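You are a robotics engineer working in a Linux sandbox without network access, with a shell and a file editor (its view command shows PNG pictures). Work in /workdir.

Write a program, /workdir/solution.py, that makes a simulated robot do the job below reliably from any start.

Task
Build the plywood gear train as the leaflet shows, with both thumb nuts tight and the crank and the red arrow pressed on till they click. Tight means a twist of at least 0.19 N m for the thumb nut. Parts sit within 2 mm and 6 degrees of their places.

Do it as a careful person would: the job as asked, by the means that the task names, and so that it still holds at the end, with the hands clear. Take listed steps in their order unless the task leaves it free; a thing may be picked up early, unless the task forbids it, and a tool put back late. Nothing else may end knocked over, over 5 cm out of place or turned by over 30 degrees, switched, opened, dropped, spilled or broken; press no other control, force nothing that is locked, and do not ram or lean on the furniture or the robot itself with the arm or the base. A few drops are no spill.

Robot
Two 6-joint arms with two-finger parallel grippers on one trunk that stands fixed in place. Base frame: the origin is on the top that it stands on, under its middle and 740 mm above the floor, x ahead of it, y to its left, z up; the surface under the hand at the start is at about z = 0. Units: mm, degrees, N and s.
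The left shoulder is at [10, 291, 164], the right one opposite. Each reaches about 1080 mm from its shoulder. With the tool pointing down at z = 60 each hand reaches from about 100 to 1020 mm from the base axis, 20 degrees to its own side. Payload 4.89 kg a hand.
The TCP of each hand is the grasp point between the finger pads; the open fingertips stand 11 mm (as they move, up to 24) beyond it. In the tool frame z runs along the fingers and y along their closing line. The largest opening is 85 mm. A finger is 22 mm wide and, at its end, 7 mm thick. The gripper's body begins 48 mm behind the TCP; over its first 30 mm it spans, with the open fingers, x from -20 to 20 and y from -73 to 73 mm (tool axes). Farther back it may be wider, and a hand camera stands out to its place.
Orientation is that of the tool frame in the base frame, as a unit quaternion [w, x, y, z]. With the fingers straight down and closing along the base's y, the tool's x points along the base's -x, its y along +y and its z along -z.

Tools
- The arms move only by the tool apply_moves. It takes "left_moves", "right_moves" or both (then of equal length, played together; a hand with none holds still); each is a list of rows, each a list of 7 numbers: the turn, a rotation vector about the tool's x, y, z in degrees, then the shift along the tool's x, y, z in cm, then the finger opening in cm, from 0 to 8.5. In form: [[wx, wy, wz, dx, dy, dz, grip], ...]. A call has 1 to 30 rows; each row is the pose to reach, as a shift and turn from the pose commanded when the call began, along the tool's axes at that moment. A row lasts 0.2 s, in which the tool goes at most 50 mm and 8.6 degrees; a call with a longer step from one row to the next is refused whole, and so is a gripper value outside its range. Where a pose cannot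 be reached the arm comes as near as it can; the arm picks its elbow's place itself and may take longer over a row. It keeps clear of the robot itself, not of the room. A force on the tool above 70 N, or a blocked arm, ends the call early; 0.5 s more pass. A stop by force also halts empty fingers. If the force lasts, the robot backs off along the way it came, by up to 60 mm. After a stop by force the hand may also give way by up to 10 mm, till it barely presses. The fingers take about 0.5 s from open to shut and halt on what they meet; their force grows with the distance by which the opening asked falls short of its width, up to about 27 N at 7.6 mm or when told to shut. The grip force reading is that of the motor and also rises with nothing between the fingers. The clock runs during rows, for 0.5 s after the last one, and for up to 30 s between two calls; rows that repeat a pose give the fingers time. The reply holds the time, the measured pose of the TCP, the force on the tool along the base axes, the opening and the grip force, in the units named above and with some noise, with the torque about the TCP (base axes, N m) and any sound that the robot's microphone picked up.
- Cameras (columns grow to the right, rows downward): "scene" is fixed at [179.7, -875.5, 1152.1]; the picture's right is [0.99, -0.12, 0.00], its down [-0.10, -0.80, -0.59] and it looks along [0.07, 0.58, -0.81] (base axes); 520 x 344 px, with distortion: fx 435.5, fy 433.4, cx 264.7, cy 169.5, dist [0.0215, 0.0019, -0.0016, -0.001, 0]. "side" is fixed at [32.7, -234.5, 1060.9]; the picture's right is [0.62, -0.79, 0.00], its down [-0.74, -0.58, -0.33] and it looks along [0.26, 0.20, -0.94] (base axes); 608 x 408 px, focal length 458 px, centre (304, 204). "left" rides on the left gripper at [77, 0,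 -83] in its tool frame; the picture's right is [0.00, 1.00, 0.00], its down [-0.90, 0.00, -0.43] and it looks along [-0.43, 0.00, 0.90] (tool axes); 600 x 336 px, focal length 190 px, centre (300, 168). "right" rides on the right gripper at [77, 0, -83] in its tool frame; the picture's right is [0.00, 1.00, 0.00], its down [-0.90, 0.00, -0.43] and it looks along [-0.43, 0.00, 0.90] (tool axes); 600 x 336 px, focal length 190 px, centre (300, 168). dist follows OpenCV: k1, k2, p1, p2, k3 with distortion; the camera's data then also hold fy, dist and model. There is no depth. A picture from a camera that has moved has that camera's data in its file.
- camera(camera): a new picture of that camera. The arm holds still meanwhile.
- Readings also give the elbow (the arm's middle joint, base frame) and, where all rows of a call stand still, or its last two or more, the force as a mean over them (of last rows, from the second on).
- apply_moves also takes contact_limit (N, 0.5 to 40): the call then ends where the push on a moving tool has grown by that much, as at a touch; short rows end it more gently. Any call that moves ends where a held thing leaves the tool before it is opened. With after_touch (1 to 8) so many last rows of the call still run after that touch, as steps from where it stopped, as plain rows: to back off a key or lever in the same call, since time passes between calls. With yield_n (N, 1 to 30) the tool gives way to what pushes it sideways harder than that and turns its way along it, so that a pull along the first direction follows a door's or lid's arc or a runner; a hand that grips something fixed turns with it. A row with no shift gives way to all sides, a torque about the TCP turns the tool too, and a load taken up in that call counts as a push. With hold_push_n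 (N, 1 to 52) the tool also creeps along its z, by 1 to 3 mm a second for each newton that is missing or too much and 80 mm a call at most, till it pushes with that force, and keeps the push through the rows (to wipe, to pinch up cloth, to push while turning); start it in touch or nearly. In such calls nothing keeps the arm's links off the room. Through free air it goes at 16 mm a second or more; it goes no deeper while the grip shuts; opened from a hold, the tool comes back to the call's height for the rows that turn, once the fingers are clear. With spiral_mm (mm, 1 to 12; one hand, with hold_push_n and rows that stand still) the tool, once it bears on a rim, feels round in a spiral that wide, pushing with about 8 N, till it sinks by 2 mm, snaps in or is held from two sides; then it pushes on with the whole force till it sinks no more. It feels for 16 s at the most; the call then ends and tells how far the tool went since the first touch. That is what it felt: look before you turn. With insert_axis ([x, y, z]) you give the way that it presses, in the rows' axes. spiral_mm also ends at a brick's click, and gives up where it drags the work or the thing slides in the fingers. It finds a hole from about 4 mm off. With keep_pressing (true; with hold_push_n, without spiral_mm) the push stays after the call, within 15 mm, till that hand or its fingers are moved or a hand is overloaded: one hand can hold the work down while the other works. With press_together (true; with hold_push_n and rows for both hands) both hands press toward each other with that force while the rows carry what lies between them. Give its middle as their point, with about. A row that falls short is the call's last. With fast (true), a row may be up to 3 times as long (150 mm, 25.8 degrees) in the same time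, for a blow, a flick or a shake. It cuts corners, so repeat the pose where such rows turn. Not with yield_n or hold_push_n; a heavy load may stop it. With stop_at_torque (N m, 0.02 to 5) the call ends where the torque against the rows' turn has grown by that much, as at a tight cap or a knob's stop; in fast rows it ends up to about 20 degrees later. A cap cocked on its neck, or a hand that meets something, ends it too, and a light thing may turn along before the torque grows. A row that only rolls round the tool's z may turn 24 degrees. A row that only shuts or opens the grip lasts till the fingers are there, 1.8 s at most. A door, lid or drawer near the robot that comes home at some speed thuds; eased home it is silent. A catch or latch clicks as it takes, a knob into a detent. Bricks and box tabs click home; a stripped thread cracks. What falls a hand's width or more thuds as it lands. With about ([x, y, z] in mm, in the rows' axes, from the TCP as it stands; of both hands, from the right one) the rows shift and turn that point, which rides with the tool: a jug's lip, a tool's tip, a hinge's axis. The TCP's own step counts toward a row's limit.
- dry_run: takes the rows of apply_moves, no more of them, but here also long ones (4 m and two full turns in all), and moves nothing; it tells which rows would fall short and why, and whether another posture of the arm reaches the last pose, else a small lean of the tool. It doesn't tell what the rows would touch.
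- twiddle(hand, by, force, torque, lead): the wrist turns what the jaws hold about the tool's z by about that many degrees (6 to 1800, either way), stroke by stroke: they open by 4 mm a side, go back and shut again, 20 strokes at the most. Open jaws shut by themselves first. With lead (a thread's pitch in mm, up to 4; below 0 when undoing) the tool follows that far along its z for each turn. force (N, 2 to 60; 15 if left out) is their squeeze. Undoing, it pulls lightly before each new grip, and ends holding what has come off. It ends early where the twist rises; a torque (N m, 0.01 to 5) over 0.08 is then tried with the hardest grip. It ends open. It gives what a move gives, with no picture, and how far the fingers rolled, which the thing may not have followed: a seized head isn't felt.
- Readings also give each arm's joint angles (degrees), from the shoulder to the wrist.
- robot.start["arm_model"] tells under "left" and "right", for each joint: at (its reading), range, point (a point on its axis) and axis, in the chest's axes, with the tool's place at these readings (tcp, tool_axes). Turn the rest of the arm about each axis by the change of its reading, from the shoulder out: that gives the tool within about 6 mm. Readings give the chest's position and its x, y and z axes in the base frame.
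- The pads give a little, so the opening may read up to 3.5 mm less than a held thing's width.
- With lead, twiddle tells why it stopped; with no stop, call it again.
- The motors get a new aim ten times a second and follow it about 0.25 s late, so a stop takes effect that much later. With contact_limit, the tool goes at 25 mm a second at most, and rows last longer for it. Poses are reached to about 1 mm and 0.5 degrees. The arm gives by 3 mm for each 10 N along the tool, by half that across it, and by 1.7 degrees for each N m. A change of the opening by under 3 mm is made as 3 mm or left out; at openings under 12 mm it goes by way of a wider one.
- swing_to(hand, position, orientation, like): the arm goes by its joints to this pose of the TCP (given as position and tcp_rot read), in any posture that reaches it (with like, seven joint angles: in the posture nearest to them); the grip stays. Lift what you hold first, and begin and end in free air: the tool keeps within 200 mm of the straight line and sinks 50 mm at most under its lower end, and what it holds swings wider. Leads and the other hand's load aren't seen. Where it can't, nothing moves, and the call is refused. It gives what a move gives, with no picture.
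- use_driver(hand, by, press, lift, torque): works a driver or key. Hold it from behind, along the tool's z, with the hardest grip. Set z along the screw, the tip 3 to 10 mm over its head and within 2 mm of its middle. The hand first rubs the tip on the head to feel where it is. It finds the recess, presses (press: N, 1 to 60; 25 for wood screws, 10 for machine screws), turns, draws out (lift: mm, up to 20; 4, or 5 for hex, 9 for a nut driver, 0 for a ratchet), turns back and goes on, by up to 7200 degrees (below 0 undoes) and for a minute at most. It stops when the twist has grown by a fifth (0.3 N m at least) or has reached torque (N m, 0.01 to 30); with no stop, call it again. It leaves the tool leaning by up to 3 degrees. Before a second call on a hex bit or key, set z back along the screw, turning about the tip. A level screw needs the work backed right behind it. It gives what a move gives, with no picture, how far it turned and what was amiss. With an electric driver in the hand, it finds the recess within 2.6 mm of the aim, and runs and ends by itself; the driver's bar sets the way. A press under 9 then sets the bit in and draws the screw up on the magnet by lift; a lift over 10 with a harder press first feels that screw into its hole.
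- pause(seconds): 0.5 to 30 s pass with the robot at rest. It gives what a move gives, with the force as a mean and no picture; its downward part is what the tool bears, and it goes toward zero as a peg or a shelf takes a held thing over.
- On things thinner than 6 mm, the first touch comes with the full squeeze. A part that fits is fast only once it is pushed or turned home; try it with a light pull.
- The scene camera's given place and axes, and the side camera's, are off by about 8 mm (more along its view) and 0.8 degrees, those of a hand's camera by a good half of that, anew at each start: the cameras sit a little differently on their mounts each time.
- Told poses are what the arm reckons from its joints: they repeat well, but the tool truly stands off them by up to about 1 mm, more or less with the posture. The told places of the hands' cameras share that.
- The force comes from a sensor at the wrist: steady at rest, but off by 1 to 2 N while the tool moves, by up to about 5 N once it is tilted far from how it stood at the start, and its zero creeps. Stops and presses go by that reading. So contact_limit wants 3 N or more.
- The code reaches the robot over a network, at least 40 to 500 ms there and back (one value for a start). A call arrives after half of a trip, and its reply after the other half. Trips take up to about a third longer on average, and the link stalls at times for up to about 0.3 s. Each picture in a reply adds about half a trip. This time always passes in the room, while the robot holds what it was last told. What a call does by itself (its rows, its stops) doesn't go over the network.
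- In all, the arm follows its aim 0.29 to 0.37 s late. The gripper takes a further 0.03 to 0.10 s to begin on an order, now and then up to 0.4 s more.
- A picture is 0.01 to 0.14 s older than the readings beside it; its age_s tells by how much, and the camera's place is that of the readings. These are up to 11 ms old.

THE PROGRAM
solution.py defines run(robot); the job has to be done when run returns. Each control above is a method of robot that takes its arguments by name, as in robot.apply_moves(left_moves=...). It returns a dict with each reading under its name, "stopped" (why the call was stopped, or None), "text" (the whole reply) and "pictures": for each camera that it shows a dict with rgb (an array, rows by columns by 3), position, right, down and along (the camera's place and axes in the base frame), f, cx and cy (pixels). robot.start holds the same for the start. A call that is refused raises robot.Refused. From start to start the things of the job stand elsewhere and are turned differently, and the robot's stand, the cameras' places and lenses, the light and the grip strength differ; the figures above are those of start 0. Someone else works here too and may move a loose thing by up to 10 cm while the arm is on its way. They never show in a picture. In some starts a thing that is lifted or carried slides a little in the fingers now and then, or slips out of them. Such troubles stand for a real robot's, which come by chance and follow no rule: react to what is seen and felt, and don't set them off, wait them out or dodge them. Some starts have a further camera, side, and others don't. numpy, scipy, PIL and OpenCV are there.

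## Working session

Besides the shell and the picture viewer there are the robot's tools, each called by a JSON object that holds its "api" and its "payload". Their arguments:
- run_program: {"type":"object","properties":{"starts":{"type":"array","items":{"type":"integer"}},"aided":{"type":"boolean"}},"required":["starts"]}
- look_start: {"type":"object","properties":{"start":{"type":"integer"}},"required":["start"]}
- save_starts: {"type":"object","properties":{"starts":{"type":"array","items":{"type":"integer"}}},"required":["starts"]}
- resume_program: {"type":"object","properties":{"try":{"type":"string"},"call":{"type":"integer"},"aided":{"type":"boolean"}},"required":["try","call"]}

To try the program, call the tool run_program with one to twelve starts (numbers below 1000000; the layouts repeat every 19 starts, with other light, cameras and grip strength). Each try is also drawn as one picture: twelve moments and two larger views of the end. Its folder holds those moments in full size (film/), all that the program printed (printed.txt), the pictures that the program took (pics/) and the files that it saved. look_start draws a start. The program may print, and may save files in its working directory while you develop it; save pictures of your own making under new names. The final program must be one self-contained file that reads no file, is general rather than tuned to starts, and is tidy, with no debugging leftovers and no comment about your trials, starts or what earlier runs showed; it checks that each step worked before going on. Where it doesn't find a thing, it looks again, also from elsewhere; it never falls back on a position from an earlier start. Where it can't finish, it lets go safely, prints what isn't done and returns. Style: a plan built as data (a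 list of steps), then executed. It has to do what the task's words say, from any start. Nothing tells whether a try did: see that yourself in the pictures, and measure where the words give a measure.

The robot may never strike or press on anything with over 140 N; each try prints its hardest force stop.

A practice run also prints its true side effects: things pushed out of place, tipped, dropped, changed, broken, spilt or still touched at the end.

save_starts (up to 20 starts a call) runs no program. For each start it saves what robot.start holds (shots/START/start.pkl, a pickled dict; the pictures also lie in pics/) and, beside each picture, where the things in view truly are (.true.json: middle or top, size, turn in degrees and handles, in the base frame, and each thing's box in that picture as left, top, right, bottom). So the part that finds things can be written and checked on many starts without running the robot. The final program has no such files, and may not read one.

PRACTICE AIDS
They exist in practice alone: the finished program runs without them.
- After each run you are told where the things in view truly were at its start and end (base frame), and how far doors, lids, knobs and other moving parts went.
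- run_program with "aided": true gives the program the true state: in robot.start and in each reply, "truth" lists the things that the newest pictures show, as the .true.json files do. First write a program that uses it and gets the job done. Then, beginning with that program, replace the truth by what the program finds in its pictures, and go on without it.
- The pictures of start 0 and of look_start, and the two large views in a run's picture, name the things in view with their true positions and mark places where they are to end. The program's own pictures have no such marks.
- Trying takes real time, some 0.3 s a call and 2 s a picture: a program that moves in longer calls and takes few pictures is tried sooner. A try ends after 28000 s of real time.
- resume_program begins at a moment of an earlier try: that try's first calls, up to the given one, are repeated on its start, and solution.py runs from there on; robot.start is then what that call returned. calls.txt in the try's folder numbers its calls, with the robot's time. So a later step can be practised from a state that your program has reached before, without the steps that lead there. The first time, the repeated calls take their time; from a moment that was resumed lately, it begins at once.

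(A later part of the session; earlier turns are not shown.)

```bash
cd /workdir && cat src/d_vision.py src/d_vision2.py
```

```text
# ----------------------------------------------------------------------------
# Seeing: shapes are laid over the hand cameras' pictures and moved till they fit.
# ----------------------------------------------------------------------------

GAMMA = 2.0                             # edges lie truest in linear light
FLAT = (30, 30, 0.3, 0.1, 0.1, 20)      # how far a fit may move a pose: x, y, z and the three turns
LYING = (30, 30, 1, 20, 20, 20)
FREE = (30, 30, 10, 20, 20, 20)


def ramp(value, low, high):
    return np.clip((value - low) / (high - low), 0, 1)


def sample(image, pixels, mode=cv2.INTER_LINEAR):
    return cv2.remap(image, pixels.astype("f4"), None, mode, borderMode=cv2.BORDER_CONSTANT)


class View:
    """A picture from a hand's camera, with the parts of the robot that may be in it."""

    def __init__(self, picture, arm, other):
        told = frame(picture["right"], picture["down"], picture["along"], picture["position"])
        self.arm = arm
        self.tool = told @ inverse(CAMERA_MOUNT)
        self.tool[:3, 3] = arm.pose[:3, 3]
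        self.fingers = [solid.moved(self.tool) for solid in finger_solids(arm.opening)]
        self.links = np.vstack([arm.balls()[0, :24], other.balls()[0]])
        self.rgb = np.asarray(picture["rgb"])
        self.size = np.array(self.rgb.shape[1::-1])
        self.f, self.centre = picture["f"], np.array([picture["cx"], picture["cy"]]) - 0.5
        self.smooth = cv2.GaussianBlur(self.rgb.astype("f4"), (0, 0), 0.6)
        self.light = self.smooth.mean(2)
        linear = cv2.GaussianBlur((self.rgb.astype("f4") + 8) ** GAMMA, (0, 0), 0.6)
        self.slopes = [cv2.Scharr(linear, -1, dx, 1 - dx) / 32 for dx in (1, 0)]
        level = cv2.blur(linear, (9, 9)) ** (1 / GAMMA)
        self.faint = (2.3 + 0.09 * level.mean(2, keepdims=True)) * GAMMA * level ** (GAMMA - 1)
        logs = np.log(self.smooth + 6)
        self.chroma = logs[..., ::2] - logs[..., 1:2]
        self.paints = {}

    @property
    def camera(self):
        return self.tool @ self.arm.mount

    def pixels(self, local):
        """Where points, given in the camera's frame, fall in the picture."""
        return local[..., :2] / np.maximum(local[..., 2:], 1e-3) * self.f + self.centre

    def project(self, points):
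        return self.pixels(apply(inverse(self.camera), points))

    def ground(self, pixels, z):
        """Where the rays through the pixels reach that height."""
        camera = self.camera
        rays = np.concatenate([(pixels - self.centre) / self.f, np.ones(pixels.shape[:-1] + (1,))], -1)
        rays = rays @ camera[:3, :3].T
        return camera[:3, 3] + rays * ((z - camera[2, 3]) / np.minimum(rays[..., 2], -1e-3))[..., None]

    def sees(self, points, solids=(), grow=1.5):
        """Which points are in the picture and hidden neither by the robot nor by the solids."""
        eye, pixels = self.camera[:3, 3], self.project(points)
        seen = ((pixels > 1) & (pixels < self.size - 2)).all(1)
        rays, toward_links = points - eye, self.links[:, :3] - eye
        along = np.clip(unit(rays) @ toward_links.T, 0, np.linalg.norm(rays, axis=1)[:, None])
        closest = (toward_links ** 2).sum(1) - 2 * along * (unit(rays) @ toward_links.T) + along ** 2
        seen &= (closest > self.links[:, 3] ** 2).all(1)
        for solid in self.fingers:
            seen &= ~solid.hides(eye, points, 1.5)
        for solid in solids:
            seen &= ~solid.hides(eye, points, grow)
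        return seen

    def paint(self, colour):
        """How well each pixel agrees with the colour, from 0 to 1."""
        if colour not in self.paints:
            pale, deep, spread = map(np.float32, PAINTS[colour])
            off = self.chroma - np.float32(self.arm.cast) - pale
            off -= np.clip(off @ (deep - pale) / norm(deep - pale) ** 2, 0, 1)[..., None] * (deep - pale)
            agreement = 1 / (1 + ((off ** 2).sum(2) / spread ** 2) ** 2)
            if colour in ("white", "grey", "wood", "brass", "yellow"):
                glare = ramp(self.light, 215, 238)
                agreement = np.maximum(agreement, glare * (0.9 if colour in ("white", "wood") else 0.6))
            if colour in ("white", "black"):
                window = 1 + 2 * round(32 * self.f / max(self.camera[2, 3], 130))
                contrast = self.light / (cv2.medianBlur(self.light.astype("u1"), window) + 1.0)
                agreement *= ramp(contrast, 0.95, 1.2) if colour == "white" else ramp(contrast, 0.9, 0.65)
            self.paints[colour] = agreement.astype("f4")
        return self.paints[colour]

    def edge_maps(self):
        """For eight directions, stacked: how clear an edge of that direction is near each pixel."""
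        gx, gy = (slope / self.faint for slope in self.slopes)
        xx, xy, yy = (gx * gx).sum(2), (gx * gy).sum(2), (gy * gy).sum(2)
        maps = []
        for c, s, _ in (np.float32(toward(22.5 * k)) for k in range(8)):
            across = np.maximum(xx * s * s - 2 * xy * c * s + yy * c * c, 0)
            clarity = across / (across + 1) * (across / (xx + yy + 1e-6)) ** 3
            maps.append(np.maximum(clarity, 1.2 * cv2.GaussianBlur(clarity, (0, 0), 2)).astype("f2"))
        return np.array(maps)

    def open_pixels(self, solids):
        """Where in the picture the table is hidden neither by the robot nor by the solids."""
        pixels = np.dstack(np.meshgrid(*(np.arange(1.5, size, 4) for size in self.size)))
        seen = self.sees(self.ground(pixels, 0).reshape(-1, 3), solids).reshape(pixels.shape[:2])
        return cv2.resize(seen.astype("f4"), tuple(self.size))

    def nearest_edges(self, pixels, normals, width):
        """How far along each normal the picture's nearest matching edge lies, and how clear it is."""
        steps = np.arange(-round(5 * width + 2), round(5 * width + 2) + 1) / 2
        lines = pixels[:, None] + steps[:, None] * normals[:, None]
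        faint = sample(self.faint, pixels[:, None]) + 1e-3
        gx, gy = (sample(slope, lines, cv2.INTER_CUBIC) / faint for slope in self.slopes)
        across = ((gx * normals[:, :1, None] + gy * normals[:, 1:, None]) ** 2).sum(2)
        strength = np.sqrt(across)
        peaks = (strength[:, 1:-1] >= strength[:, :-2]) & (strength[:, 1:-1] >= strength[:, 2:])
        clarity = strength / (strength + 1) * (across / ((gx ** 2 + gy ** 2).sum(2) + 1e-6)) ** 2
        clarity = clarity[:, 1:-1] * peaks
        best, rows = (clarity * np.exp(-0.5 * (steps[1:-1] / width) ** 2)).argmax(1), np.arange(len(pixels))
        a, b, c = (strength[rows, best + k] for k in range(3))
        finer = 0.25 * (a - c) / np.minimum(a - 2 * b + c, -1e-6) * peaks[rows, best]
        return steps[best + 1] + finer, clarity[rows, best]

    def compare(self, kind, pose, solids, width):
        """The kind's seen edge points, how their places in the picture change as they move, their
        offsets from the picture's edges, and the trust in these."""
        camera = self.camera
        eye = apply(inverse(pose), camera[:3, 3])
        points, along, lengths = (column[0] for column in kind.shape.outline(eye[None]))
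        seen = lengths > 0
        for solid in kind.shape.solids:
            seen &= ~solid.hides(eye, points, -0.7)
        points, along = apply(pose, points[seen]), along[seen] @ pose[:3, :3].T
        seen = self.sees(points, solids)
        if not seen.any():
            return np.zeros((0, 3)), np.zeros((0, 3)), np.zeros(0), np.zeros(0)
        points, along = points[seen], along[seen]
        local = apply(inverse(camera), points)
        pixels = self.pixels(local)
        normals = unit(self.project(points + 0.1 * along) - pixels)[:, ::-1] * (1, -1)
        offsets, clarity = self.nearest_edges(pixels, normals, width)
        pulls = np.column_stack([normals, -(normals * local[:, :2]).sum(1) / local[:, 2]]) * self.f / local[:, 2:]
        return points, pulls @ camera[:3, :3].T, offsets, clarity / (1 + (offsets / (0.6 * width)) ** 2)


def leverage(axes, points, pulls):
    """How shifts along and turns about the axes move the points in the picture."""
    points, pulls = apply(inverse(axes), points), pulls @ axes[:3, :3]
    return np.hstack([pulls, np.radians(np.cross(points, pulls))])


def near(solids, place, reach):
    return [solid for solid in solids if solid.distance(place) < reach]


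def fit(kind, start, views, solids=(), spread=FREE, widths=(3, 2, 1.5, 1, 1), axes=None):
    """Moves a pose till the kind's edges lie on the pictures'. Returns it with the share that do."""
    middle = apply(start, kind.middle)
    axes = shift(middle) if axes is None else axes
    solids = near(solids, middle, kind.radius + 90)
    stiffness = np.diag(1 / np.square(spread))
    change, pose = np.zeros(6), start
    for width in widths:
        points, pulls, offsets, trust = map(np.concatenate, zip(*(view.compare(kind, pose, solids, width)
                                                                  for view in views)))
        if len(trust) < 10:
            return start, 0.0
        rows = leverage(shift(axes[:3, :3] @ change[:3]) @ axes, points, pulls)
        change += np.linalg.solve(rows.T * trust @ rows + stiffness, rows.T @ (trust * offsets) - stiffness @ change)
        pose = axes @ nudge(change) @ inverse(axes) @ start
    return rigid(pose), float(trust.mean())


def calibrate(arm, pose, views, solids):
    """Fits the base's pose together with the way that the arm's camera sits on its mount."""
    stiffness = np.diag(1 / np.square([30, 30, 20, 4, 4, 6, 0.5, 0.5, 0.5]))
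    change, start = np.zeros(9), pose
    for width in (8, 8, 6, 5, 4, 3, 2, 1.5, 1, 1, 1):
        normal, right_side, support = stiffness.copy(), -stiffness @ change, []
        for view in views:
            points, pulls, offsets, trust = view.compare(BASE, pose, solids, width)
            rows = np.hstack([leverage(shift(pose[:3, 3]), points, pulls)[:, [0, 1, 5]],
                              -leverage(view.camera, points, pulls)])
            normal += rows.T * trust @ rows
            right_side += rows.T @ (trust * offsets)
            support.extend(trust)
        change += np.linalg.solve(normal, right_side)
        pose = shift(*change[:2], 0) @ start @ turn(change[2] * Z)
        arm.mount = CAMERA_MOUNT @ nudge(change[3:])
    return pose, float(np.mean(support or [0]))


def colour_cast(view):
    """How far the camera's colours are off, judged by the mat."""
    table = np.array([(x, y, 0) for x in range(130, 480, 10) for y in range(-450, 550, 10)], float)
    chroma = sample(view.chroma, view.project(table[view.sees(table)])[None])[0]
    green = np.array([-0.22, -0.18])
    for spread in (0.25, 0.15, 0.1, 0.1):
        green = np.median(chroma[np.linalg.norm(chroma - green, axis=1) < spread], axis=0)
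    return green - (-0.28, -0.125)


def left_edge(views):
    """Where the green mat ends on the left, at the wall."""
    ys = np.arange(450.0, 1000.0, 4)
    edges = []
    for view, x in itertools.product(views, range(150, 500, 50)):
        points = np.column_stack([np.full(len(ys), x), ys, 0 * ys])
        green, seen = -sample(view.chroma, view.project(points)[None])[0, :, 0], view.sees(points)
        step = np.r_[-np.ones(6), np.ones(6)]
        drop = np.convolve(green, step, "same") * (np.convolve(seen, np.abs(step), "same") == len(step))
        if drop.max() > 0.6:
            edges.append(ys[drop.argmax()])
    return float(np.median(edges)) if len(edges) > 2 else None


# ----------------------------------------------------------------------------
# Searching: colour tells where to look, and many poses are tried there.
# ----------------------------------------------------------------------------

TABLE = (90, 560, -700, 760)        # where things are looked for: x and y from and to
PLAIN = 0.62                        # how sure a find is that needs no rival
SUPPORTS = {GEAR_BOARD: BOARD_TOP, BRIDGE_BOARD: BOARD_TOP, BASE: PLATE_TOP}


def rotations(vectors):
    return Rotation.from_rotvec(vectors, degrees=True).as_matrix()


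class Search:
    """A search in some pictures, among things that are already known."""

    def __init__(self, views, known):
        self.views = views
        self.known = []
        self.solids = []
        self.open = {view: view.open_pixels([]) for view in views}
        self.random = np.random.default_rng(0)
        for thing in known:
            self.add(thing)

    def add(self, thing):
        """What a known thing covers in the pictures is left out from now on; boards are searched on."""
        self.known.append(thing)
        if thing.kind not in (GEAR_BOARD, BRIDGE_BOARD):
            self.solids += thing.solids()
            for view, solid in itertools.product(self.views, thing.solids()):
                corners = apply(inverse(view.camera) @ solid.pose, solid.corners(1.0))
                if corners[:, 2].max() > 30:
                    corners[:, 2] = np.maximum(corners[:, 2], 30)
                    cv2.fillConvexPoly(self.open[view], cv2.convexHull(view.pixels(corners).round().astype("i4")), 0)

    def floor(self, kind, points):
        """The height at which the kind would rest at the points."""
        heights = np.zeros(points.shape[:-1])
        for thing in self.known:
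            if thing.kind in SUPPORTS:
                local = np.abs((points[..., :2] - thing.pose[:2, 3]) @ thing.pose[:2, :2])
                top = CRADLE_TOP if (kind, thing.kind) == (BRIDGE, BRIDGE_BOARD) else SUPPORTS[thing.kind]
                heights[(local < thing.kind.shape.solids[0].half[:2] - 2.5).all(-1)] = top
        return heights

    def resting(self, kind, turns, anchors, places):
        """Poses with these turns, with the anchor points over these places, let down onto the table."""
        poses = np.tile(np.eye(4), (len(turns), 1, 1))
        poses[:, :3, :3] = turns
        poses[:, :2, 3] = places - (turns @ anchors[..., None])[:, :2, 0]
        if not kind.yaws:
            hull = kind.hull @ turns.transpose(0, 2, 1) + poses[:, None, :3, 3]
            poses[:, 2, 3] = (self.floor(kind, hull) - hull[..., 2]).max(1)
        return poses

    def seeds(self, kind, area):
        """Places in the area with a patch of the kind's colour, the likeliest first."""
        colour, size = kind.colour, kind.patch_size
        step = max(2.5, size / 12)
        grid = np.dstack(np.meshgrid(np.arange(*area[:2], step), np.arange(*area[2:], step), 0.0))
        grid[..., 2] = self.floor(kind, grid) + kind.patch_height
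        total, weight = 0, 0.02
        for view in self.views:
            pixels = view.project(grid)
            seen = sample(self.open[view], pixels) * (250 / np.linalg.norm(grid - view.camera[:3, 3], axis=2)) ** 3
            total, weight = total + seen * sample(view.paint(colour), pixels), weight + seen
        middle, around = (cv2.GaussianBlur(total / weight, (0, 0), k * size / step) for k in (0.4, 1.2))
        response = middle - around
        peaks = (response > 0.07) & (response >= cv2.dilate(response, np.ones((1 + int(2 * size / step),) * 2)))
        peaks &= response > 0.25 * response.max()
        return grid[peaks][np.argsort(-response[peaks])][:10]

    def best_views(self, kind, place, count):
        """The views that show most of the kind at that place."""
        ring = place + np.column_stack([circle(0.7 * kind.radius, corners=12), np.zeros(12)])
        worth = {view: sample(self.open[view], view.project(ring)[None]).mean() ** 2
                 / (norm(view.camera[:3, 3] - place) + kind.radius) for view in self.views}
        ranked = sorted(self.views, key=worth.get, reverse=True)[:count]
        return [view for view in ranked if worth[view] > 0.4 * worth[ranked[0]]]

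    def scores(self, kind, poses, views):
        """How much of the right colours and edges each pose covers."""
        shape, total = kind.shape, np.zeros(len(poses))
        for view in views:
            local = inverse(view.camera) @ poses
            turns, origins = local[:, :3, :3].transpose(0, 2, 1), local[:, None, :3, 3]
            eyes = -(origins @ local[:, :3, :3])[:, 0]
            for colour, spots in shape.spots.items():
                pixels = view.pixels(spots[:, :3] @ turns + origins)
                worth = (sample(view.paint(colour), pixels) - 0.4) * sample(self.open[view], pixels)
                area = np.maximum(cosines(eyes, spots[:, :3], spots[:, 3:6]), 0) * spots[:, 6]
                total += 2 * (worth * area).sum(1) / spots[:, 6].sum() / len(shape.spots)
            points, along, lengths = shape.outline(eyes, 1 + len(shape.edges) // 130 * 2)
            points = points @ turns + origins
            pixels = view.pixels(points)
            along = (view.pixels(points + along @ turns) - pixels) * points[..., 2:] / view.f
            sector = np.round(np.arctan2(along[..., 1], along[..., 0]) * 8 / np.pi).astype(int) % 8
            column, row = np.moveaxis(np.clip(pixels + 0.5, 0, view.size - 1).astype(int), 2, 0)
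            worth = (view.edge_maps[sector, row, column] - 0.3) * sample(self.open[view], pixels)
            total += 2 * (worth * lengths * np.linalg.norm(along, axis=2)).sum(1) / shape.edges[:, 12].sum()
        return total / len(views)

    def climb(self, kind, turns, seed, views, tilting, keep=10, brood=20):
        """Starts from each turn at the seed and improves the best poses by trial. Returns them, the best first."""
        anchor, size = kind.patch.mean(0), kind.patch_size
        anchors = anchor + (self.random.choice(kind.patch, len(turns)) - anchor) * self.random.random((len(turns), 1))
        poses = self.resting(kind, turns, anchors, seed[:2])
        poses = poses[np.argsort(-self.scores(kind, poses, views))[:keep]]
        for scale in (1, 0.8, 0.6, 0.4, 0.3, 0.2, 0.12, 0.07):
            young = np.repeat(poses, brood, 0)
            steps = self.random.normal(0, scale, (len(young), 5)) * (np.arange(len(young)) % brood > 0)[:, None]
            turns = rotations(steps[:, 2:] * (tilting, tilting, 1) * min(13, 700 / kind.radius)) @ young[:, :3, :3]
            places = (young[:, :3, :3] @ anchor + young[:, :3, 3])[:, :2] + steps[:, :2] * (2 + 0.2 * size)
            young = self.resting(kind, turns, anchor, places)
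            scores = self.scores(kind, young, views).reshape(-1, brood)
            poses = young[scores.argmax(1) + brood * np.arange(len(scores))]
        return poses[np.argsort(-scores.max(1))]

    def likeness(self, kind, pose, views):
        """From 0 to 1: whether enough of the kind in that pose is in sight and has the right colours."""
        facing, seen, agreeing = 1e-6, 1e-6, 0
        for view, (colour, spots) in itertools.product(views, kind.shape.spots.items()):
            eye = apply(inverse(pose), view.camera[:3, 3])
            area = np.maximum(cosines(eye[None], spots[:, :3], spots[:, 3:6]), 0) * spots[:, 6]
            pixels = view.project(apply(pose, spots[:, :3]))[None]
            in_sight = area * sample(self.open[view], pixels)
            facing, seen = facing + area.sum(), seen + in_sight.sum()
            agreeing += (in_sight * sample(view.paint(colour), pixels)).sum()
        return ramp(seen / facing, 0.1, 0.5) * ramp(agreeing / seen, 0.15, 0.45)

    def polish(self, kind, pose, views):
        """Fits a pose to the edges, level if it is nearly so. Returns it and how sure it is."""
        widths = (8, 5, 3, 2, 1.5, 1, 1) if kind.radius > 100 else (2.5, 2, 1.5, 1, 1)
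        if off_level(pose) > 4:
            pose, support = fit(kind, pose, views, self.solids, LYING, widths)
        if off_level(pose) <= 4:
            level = turn(aligning(pose[:3, 2], Z * np.sign(pose[2, 2]))) @ pose
            pose = self.resting(kind, level[None, :3, :3], kind.middle, apply(pose, kind.middle)[:2])[0]
            pose, support = fit(kind, pose, views, self.solids, FLAT, widths)
        return pose, (support + 0.3 * self.scores(kind, pose[None], views)[0]) * self.likeness(kind, pose, views)

    def spun(self, kind, pose, views):
        """The pose turned about its axis to where it fits best."""
        if kind is LEAFLET or not kind.period:
            return pose
        spins = pose @ np.array([turn(angle * Z) for angle in np.arange(0, kind.period, 2.0)])
        return spins[self.scores(kind, spins, views).argmax()]

    def examine(self, kind, seed):
        """The pose that fits best at the seed, and how sure it is."""
        large = kind.radius > 100
        views = self.best_views(kind, seed, 4 if large else 3)
        if not views:
            return None, 0.0
        upright = rotations(np.outer(np.linspace(*kind.yaws or (0, 360), 900 if large else 180), Z))
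        starts = [(upright, False)]
        if not kind.yaws:
            starts.append((Rotation.random(700, self.random).as_matrix(), True))
            if not kind.reversible:
                starts.append((upright @ rotations([180, 0, 0]), False))
        found = []
        for turns, tilting in starts:
            poses = self.climb(kind, turns, seed, views, tilting, keep=12 if tilting else 6)
            for pose in poses[:3 if tilting or large else 1]:
                pose, sure = self.polish(kind, self.spun(kind, pose, views), views)
                found.append((pose, sure - 0.03 * (off_level(pose) > 4)))
        return max(found, key=lambda result: result[1])

    def find(self, kind, area=TABLE):
        """The likeliest thing of the kind in the area, or None, and how sure that is."""
        best, surest = None, 0.0
        for seed in self.seeds(kind, area):
            pose, sure = self.examine(kind, seed)
            if sure > surest and not (kind.yaws and self.floor(kind, pose[None, :3, 3]).any()):
                best, surest = Thing(kind, pose), sure
            if sure > PLAIN and kind.radius < 100:
                break
        return best, surest
```

```bash
cd /workdir && cat src/f_bench.py src/g_grasps.py
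```

```text
# ----------------------------------------------------------------------------
# Finding the things on the table and keeping track of them.
# ----------------------------------------------------------------------------

KIT = (BRIDGE, OUTPUT_GEAR, DOUBLE_GEAR, DOUBLE_GEAR, PINION, ARROW, CRANK,
       NUT, NUT, SLEEVE, SLEEVE, SHORT_SPACER, TALL_SPACER)
FOUND = 0.3         # how sure a find has to be
STILL_THERE = 0.33  # the share of the base's edges that has to be where it is expected
CLOSE = 190.0       # how far the camera is from a thing that it studies
LEANS = (0, 10, -10, 20, -20, 30, -30)
STEEP_LAST = (-20, -10, 0, 10, 20, 30)


def around(place, reach):
    return place[0] - reach, place[0] + reach, place[1] - reach, place[1] + reach


def read_square(gear, views, solids):
    """A gear looks alike from tooth to tooth; its square tells which tooth is which. Returns its pose."""
    spins = [gear.pose @ turn(spin * Z) for spin in range(0, 180, TOOTH[gear.kind])]
    up = shift(0, 0, gear.kind.height - SQUARE.height)
    supports = [fit(SQUARE, pose @ up, views, solids, (0.5, 0.5, 0.3, 0.01, 0.01, 0.01), (1.5, 1, 0.7))[1] for pose in spins]
    return spins[int(np.argmax(supports))]


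class Bench(Rig):
    """The robot with its eyes."""

    def __init__(self, robot):
        super().__init__(robot)
        self.base = None
        self.left = self.arms[0].root[1] + 170
        self.fitted = {}

    def picture(self, arm):
        self.call("pause", seconds=0.5)
        return View(self.robot.camera(camera=arm.name)["pictures"][arm.name], arm, self.other(arm))

    def park(self, arm):
        if norm(arm.pose[:3, 3] - arm.home[:3, 3]) > 10:
            self.travel(arm, arm.home)

    def look_at(self, arm, target, distance, swing=0, leans=LEANS, slack=180):
        """A picture of the target with the camera swung round the hand by about that much, or None."""
        side = arm.facing + swing
        options = sorted(itertools.product(leans, range(-slack, slack + 1, 30)),
                         key=lambda option: leans.index(option[0]) + abs(option[1]) / 45)
        poses = np.array([pointing_down((0, 0, 0), side + more, lean) for lean, more in options])
        poses[:, :3, 3] = target - (poses @ arm.mount @ np.r_[unit((0, -0.2, 1)) * distance, 1])[:, :3]
        for pose in poses[self.gaps(arm, poses, arm.opening, self.solids(arm.load)) > 15][:12]:
            if self.go(arm, pose):
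                return self.picture(arm)
        return None

    def overview(self, x):
        """A picture from high up by each hand."""
        waiting = list(self.arms)
        for arm in self.arms * 2:
            if arm in waiting and self.go(arm, pointing_down((x, arm.front[1], 340), 180)):
                waiting.remove(arm)
        return [self.picture(arm) for arm in self.arms]

    def find_base(self):
        """Finds the base, the leaflet behind it and the wall on the left."""
        for arm in self.arms:
            self.glide(arm, shift(0, 0, max(0, 340 - arm.pose[2, 3])) @ arm.pose, 44)
        self.walls = [box(400, 800, -900, 900, 0, 280)]
        views = []
        for x in (330, 400, 260):
            views += self.overview(x)
            for view in views[:2]:
                view.arm.cast = colour_cast(view)
            search = Search(views, [])
            self.base, sure = search.find(BASE)
            if sure > 0.4:
                search.add(self.base)
                leaflet, sure = search.find(LEAFLET, (400, 640, -400, 500))
                if sure > 0.4:
                    self.things = [self.base, leaflet]
                    self.left = left_edge(views) or self.left
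                    self.walls = [box(-500, 900, self.left, self.left + 50, 0, 1500)]
                    self.arms[0].home[1, 3] = min(self.arms[0].home[1, 3], self.left - 210)
                    return views
        raise Trouble("the base and the leaflet are not to be seen")

    def scan(self, arm, distance=280):
        """Pictures of the arm's half of the table."""
        self.park(self.other(arm))
        places = ((210, 160), (400, 160), (400, 330), (400, 500), (210, 500), (210, 330))
        views = [self.look_at(arm, (x, self.left - 690 + y * arm.side, 10), distance,
                              -90 * arm.side - arm.facing, (10, 0, 20, -10)) for x, y in places]
        return [view for view in views if view]

    def survey(self):
        """Finds how the cameras sit on the hands, and where everything is."""
        views = self.find_base()
        for arm in self.arms:
            self.park(self.other(arm))
            close = [self.look_at(arm, self.base.pose[:3, 3] + PLATE_TOP * Z, 230, side * arm.side - arm.facing, slack=30)
                     for side in (90, 180, 270, 0)]
            close = [view for view in close if view] + self.scan(arm)
            self.base.pose, support = calibrate(arm, self.base.pose, close, [])
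            if support < 0.25:
                raise Trouble(f"the {arm.name} hand's camera shows the base too poorly")
            views += close
        self.take_stock(views)

    def take_stock(self, views):
        """Finds the boards, and the parts that are not yet fitted."""
        self.things = [thing for thing in self.things if thing.kind in (BASE, LEAFLET)] + list(self.fitted.values())
        search = Search(views, self.things)
        wanted = sorted((BRIDGE_BOARD, GEAR_BOARD), key=lambda kind: -search.find(kind)[1]) + list(KIT)
        for part in self.fitted.values():
            wanted.remove(part.kind)
        for kind in wanted:
            thing, sure = search.find(kind)
            if sure > FOUND:
                search.add(thing)
                self.things.append(thing)
        self.turn_cradle()

    def turn_cradle(self):
        """The bridge plate lies on the side of its board that has the cradle."""
        for board, bridge in itertools.product(self.loose(BRIDGE_BOARD), self.loose(BRIDGE)):
            if apply(inverse(board.pose), bridge.middle)[1] < 0:
                board.pose = board.pose @ turn(180 * Z)

    def loose(self, kind):
        return [thing for thing in self.things if thing.kind is kind and thing not in self.fitted.values()]

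    def others(self, thing):
        return [other for other in self.things if other is not thing and other not in (arm.load for arm in self.arms)]

    def spot(self, thing, views, reach):
        """Looks for the thing in the pictures, that far round its place. Returns whether it is there."""
        search = Search(views, self.others(thing))
        pose, sure = search.polish(thing.kind, thing.pose, views)
        if sure < PLAIN:
            found, surer = search.find(thing.kind, around(thing.middle, reach))
            if surer > sure + 0.03:
                pose, sure = found.pose, surer
        if sure > FOUND:
            thing.pose = pose
        return sure > FOUND

    def nearest_arm(self, place):
        return self.arms[bool(place[1] < 0)]

    def study(self, thing):
        """Looks closely at a loose thing, and all round if it is gone. Returns the pictures that show it."""
        views, swings = [], [120, 120, 0]
        distance, swing = CLOSE, 0
        for _ in range(7):
            before = thing.middle
            arm = self.nearest_arm(before)
            self.park(self.other(arm))
            view = self.look_at(arm, before, distance + thing.kind.radius / 2, swing)
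            views += [view] if view else []
            found = bool(view) and self.spot(thing, views, 140)
            if found and distance == CLOSE and norm(thing.middle - before) < 30:
                return [view, *self.walk_round(arm, thing, view)]
            if not found and not swings:
                break
            distance, swing = (CLOSE, 0) if found else (300, swings.pop())
        self.things.remove(thing)
        raise Trouble(f"the {thing.kind.name} is no longer where it was")

    def walk_round(self, arm, thing, first):
        """Closer looks from other sides, at a thing that lies askew or has a square to be read."""
        kind, tilted = thing.kind, off_level(thing.pose) > 4
        if not tilted and kind not in TOOTH:
            return []
        target = apply(thing.pose, (kind.height - 8) * Z) if kind in TOOTH and not tilted else thing.middle
        views = [self.look_at(arm, target, 120, swing, STEEP_LAST) for swing in (0, 70, 70)]
        views = [view for view in views if view]
        solids = self.solids(thing)
        thing.pose, _ = fit(kind, thing.pose, [first, *views], solids, FREE if tilted else FLAT, (2, 1.5, 1, 1))
        if kind in TOOTH and views:
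            thing.pose = read_square(thing, [first, *views], solids)
        return views

    def hunt(self, kind):
        """The loose things of the kind; where none is known, the whole table is searched again."""
        for distance in (280, 220):
            if not self.loose(kind):
                self.take_stock([view for arm in self.arms for view in self.scan(arm, distance)])
        if not self.loose(kind):
            raise Trouble(f"no {kind.name} is to be seen")
        return self.loose(kind)

    def refit_base(self, view):
        """Fits the base anew and moves the parts on it along. Returns how well it fits."""
        hiding = [*self.fitted.values(), *filter(None, [view.arm.load])]
        solids = [solid for thing in hiding for solid in thing.solids()]
        level = flat(*self.base.pose[:2, 3], 0, yaw_of(self.base.pose))
        pose, support = fit(BASE, level, [view], solids, FLAT, (5, 3, 2, 1.5, 1, 1))
        if support > STILL_THERE:
            self.move_base(pose)
        return support

    def find_base_again(self, arm):
        """Looks for the base from higher up."""
        views = [self.look_at(arm, self.base.middle, 330, swing) for swing in (0, 90)]
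        known = [thing for thing in self.others(self.base) if thing not in self.fitted.values()]
        base, sure = Search([view for view in views if view], known).find(BASE, around(self.base.middle, 160))
        if sure < FOUND:
            raise Trouble("the base is not where it was")
        self.move_base(base.pose)

    def move_base(self, pose):
        change = pose @ inverse(self.base.pose)
        for thing in (self.base, *self.fitted.values()):
            thing.pose = rigid(change @ thing.pose)


# ----------------------------------------------------------------------------
# Choosing a grasp that serves both where a part lies and where it is to go.
# ----------------------------------------------------------------------------

APPROACH = 90.0     # a hand stops this far before a part, to look
SPARE = 1.4         # the least room for the fingertips
GOOD_GRASP = 1.1    # a part with no grasp of this worth is first set down elsewhere
RELEASE = 10.0      # the fingers open by this much to let go


@functools.cache
def grasps(kind):
    """Tool poses in the kind's frame in which the pads bear on it, how well they do, and a number
    that those of one direction share. They are sorted by that number, the best first."""
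    tip, (low, high) = tip_reach(kind.width), kind.zone
    axis = np.outer(np.linspace(low, high, 60), Z)
    levels = [(low + high) / 2] if high - low < 20 else np.arange(low + 10, high - 5, 10)
    tools, worth, groups = [], [], []
    for pitch, level, depth, aside in itertools.product(range(-180, 180, 10), levels,
                                                        (1, 2, 3, 4.5, 6, 9, 13), range(-9, 10, 3)):
        tool = pointing_down(level * Z, 90, pitch) @ shift(aside, 0, depth - tip)
        x, _, z = apply(inverse(tool), axis).T
        bearing = ((np.abs(x) < 10.2) & (z < tip - 1.2) & (z > tip - 36)).mean() * (high - low)
        if bearing > 2.5:
            tools.append(tool)
            worth.append(min(bearing, 22) / min(high - low, 22) + depth / 100 - abs(aside) / 40)
            groups.append(pitch)
    found = []
    for closing in kind.closings:
        turned = turn(closing * Z) @ np.array(tools)
        free = solid_gaps(placed(turned, hand_balls(kind.width + 4)), kind.shape.solids, table=False) > 0.9
        found.append((turned[free], np.array(worth)[free], np.array(groups)[free] + 360 * closing))
    tools, worth, groups = map(np.concatenate, zip(*found))
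    order = np.lexsort((-worth, groups))
    return tools[order], worth[order], groups[order]


def settling_turns(kind, tilt):
    """Turns with that tilt from which the kind falls upright when it is let go."""
    volumes = [solid.half.prod() for solid in kind.shape.solids]
    hull = kind.hull - np.average([solid.pose[:3, 3] for solid in kind.shape.solids], 0, volumes)
    turns = []
    for way in range(0, 360 if tilt else 1, 45):
        heights = [-apply(turn(angle * toward(way)), hull)[:, 2].min() for angle in (tilt + 5, tilt + 6)]
        if not tilt or heights[1] > heights[0]:
            turns += [turn(yaw * Z) @ turn(tilt * toward(way)) for yaw in range(0, 360, 30 if tilt else 15)]
    turns += [pose @ turn(180 * X) for pose in turns if kind.reversible]
    return np.reshape(turns, (-1, 4, 4))[:, :3, :3]


def lean_of(tools):
    return np.degrees(np.arccos(np.clip(-tools[..., 2, 2], -1, 1)))


def backed(tools, distance, upward=False):
    """The tool poses drawn back: straight up, or between that and their own axes."""
    tools = tools.copy()
    tools[..., :3, 3] += distance * (Z if upward else unit(Z - tools[..., :3, 2]))
    return tools


@dataclass
class Move:
    """A way to take a part and a pose to bring it to."""
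    arm: Arm
    grasp: np.ndarray
    opening: float
    goal: np.ndarray
    worth: float


class Planner(Bench):
    """Works out how to take parts, and where to set them down between two grasps."""

    def room(self, arm, tools, shut, opening, solids, own=(), upward=False):
        """How much room the hand has on its way to each pose and as it shuts there; 0 if too little."""
        room = np.where(lean_of(tools) < 72, 6.0, 0)
        stages = [(0, shut, solids)] + [(back, opening, [*solids, *own]) for back in (0, APPROACH, 6, 16, 30, 55)]
        for back, width, obstacles in stages:
            left = np.flatnonzero(room)
            if len(left):
                poses = backed(tools[left], back, upward)
                gaps = (self.gaps(arm, poses, width, obstacles) if width == opening and back in (0, APPROACH, 30)
                        else solid_gaps(placed(poses, hand_balls(width)), obstacles))
                room[left] = np.where(gaps < SPARE, 0, np.minimum(room[left], gaps + 2.5 * (back == 0)))
        return room

    def picks(self, arm, part, opening):
        """Grasps by which the arm can take the part as it lies, and their worth."""
        grasp, worth, groups = grasps(part.kind)
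        tools = part.pose @ grasp
        tips = tools[:, 2, 3] + tools[:, 2, 2] * tip_reach(part.kind.width)
        tips -= np.abs(tools[:, 2, :2]) @ (11, part.kind.width / 2 + 7)
        keep = np.flatnonzero((lean_of(tools) < 72) & (tips > self.floor_under(part) + SPARE))
        rank = np.arange(len(keep)) - np.searchsorted(groups[keep], groups[keep])
        keep = keep[np.isin(rank, (0, 1, 3, 7))]
        solids = near(self.solids(part), part.middle, 450)
        room = self.room(arm, tools[keep], part.kind.width, opening, solids, part.solids(), self.on_base(part))
        keep, room = keep[room > 0], room[room > 0]
        return grasp[keep], worth[keep] - (lean_of(tools[keep]) / 60) ** 2 + room / 10

    def floor_under(self, part):
        return Search([], self.others(part)).floor(None, part.middle[None])[0]

    def on_base(self, part):
        return self.base.solids()[0].distance(part.middle * (1, 1, 0)) < 0

    def best_pair(self, arm, part, opening, picks, goals, worth):
        """The best of the picks and goals that go together, given the worth of each pair; or None."""
        solids, best = self.solids(part), None
        order = np.argsort(-worth, axis=None)[:min(3000, np.isfinite(worth).sum())]
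        for first in range(0, len(order), 300):
            i, j = np.unravel_index(order[first:first + 300], worth.shape)
            if best and worth[i[0], j[0]] + 0.6 < best.worth + 0.15:
                break
            room = self.room(arm, goals[j] @ picks[i], part.kind.width, part.kind.width + RELEASE, solids, upward=True)
            total = np.where(room > 0, worth[i, j] + room / 10, -np.inf)
            k = total.argmax()
            if room[k] and (not best or total[k] > best.worth):
                best = Move(arm, picks[i[k]], opening, goals[j[k]], total[k])
        return best

    def direct_move(self, arm, part, seat):
        """The best way to bring the part to its seat in one grasp, or None."""
        goals = seat @ part.kind.twins
        for opening in (part.kind.width + 16, part.kind.width + 8):
            picks, worth = self.picks(arm, part, opening)
            if len(picks):
                tools = goals[None, :, :3, :3] @ picks[:, None, :3, :3]
                lean, askew = lean_of(tools), np.abs(tools[..., 1] @ seat[:3, 0])
                worth = np.where(lean < 46, worth[:, None] - (lean / 50) ** 2 - 0.4 * askew, -np.inf)
                move = self.best_pair(arm, part, opening, picks, goals, worth)
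                if move:
                    return move
        return None

    def free_spots(self, arm, part):
        """Level places with room for the part, the handiest first."""
        grid = np.dstack(np.meshgrid(np.arange(200.0, 480, 15), arm.side * np.arange(60.0, 520, 15), 0.0)).reshape(-1, 3)
        search = Search([], self.others(part))
        reach = part.kind.radius
        floors = search.floor(part.kind, grid[:, None] + np.column_stack([circle(reach + 12), np.zeros(24)]))
        grid[:, 2] = floors[:, 0]
        standing = [solid for solid in self.solids(part) if solid.pose[2, 3] + solid.half[2] > BOARD_TOP + 0.1
                    or solid.half[0] < 100]
        room = np.min([solid.distance(grid + 8 * Z) for solid in standing], 0) - reach
        cost = np.linalg.norm((grid - arm.front - 30 * X)[:, :2], axis=1) / 10 - np.minimum(room, 60)
        cost[(np.ptp(floors, axis=1) > 0) | (room < 18)] = np.inf
        spots = []
        for k in np.argsort(cost)[:np.isfinite(cost).sum()]:
            if len(spots) < 5 and all(norm(grid[k] - spot) > 50 for spot in spots):
                spots.append(grid[k])
        return spots

    def setting_down(self, arm, part, turn_sets):
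        """For each set of turns in order: the best way to set the part down in the open in one of them."""
        kind, search, spots = part.kind, Search([], self.others(part)), self.free_spots(arm, part)
        options = [(opening, *self.picks(arm, part, opening)) for opening in (kind.width + 16, kind.width + 8)]
        for turns in turn_sets:
            for (opening, picks, worth), spot in itertools.product(options, spots if len(turns) else ()):
                tools = turns[None] @ picks[:, None, :3, :3]
                lean, rolled = lean_of(tools), np.abs(tools[..., 2, 1])
                pairs = np.where((lean < 66) & (rolled < 0.4), worth[:, None] - (lean / 60) ** 2, -np.inf)
                move = self.best_pair(arm, part, opening, picks, search.resting(kind, turns, kind.middle, spot[:2]), pairs)
                if move:
                    yield move
                    break

    def righting_move(self, arm, part):
        """A way to set the part down upright, or so nearly that it settles upright; or None."""
        return next(self.setting_down(arm, part, (settling_turns(part.kind, tilt) for tilt in (0, 15, 30, 45, 60, 68))), None)

    def clearing_move(self, arm, part):
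        """A way to set the part down in the open as it lies, but turned so that it can be righted; or None."""
        turns = (rotations([[0, 0, yaw]]) @ part.pose[:3, :3] for yaw in range(0, 360, 30))
        lying = part.pose
        for move in list(self.setting_down(arm, part, turns)):
            part.pose = move.goal
            helps = self.righting_move(arm, part)
            part.pose = lying
            if helps:
                return move
        return None

    def choose_move(self, part, seat):
        """The best way to bring the part to its seat, or else to a place from where it can be."""
        arm = self.nearest_arm(part.middle)
        direct = self.direct_move(arm, part, seat) or self.direct_move(self.other(arm), part, seat)
        if direct and direct.worth > GOOD_GRASP:
            return direct, True
        interim = self.righting_move(arm, part) or self.righting_move(self.other(arm), part)
        if direct and not (interim and interim.worth > direct.worth):
            return direct, True
        interim = interim or self.clearing_move(arm, part)
        if not interim:
            raise Trouble(f"neither hand can take the {part.kind.name} where it lies")
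        return interim, False
```

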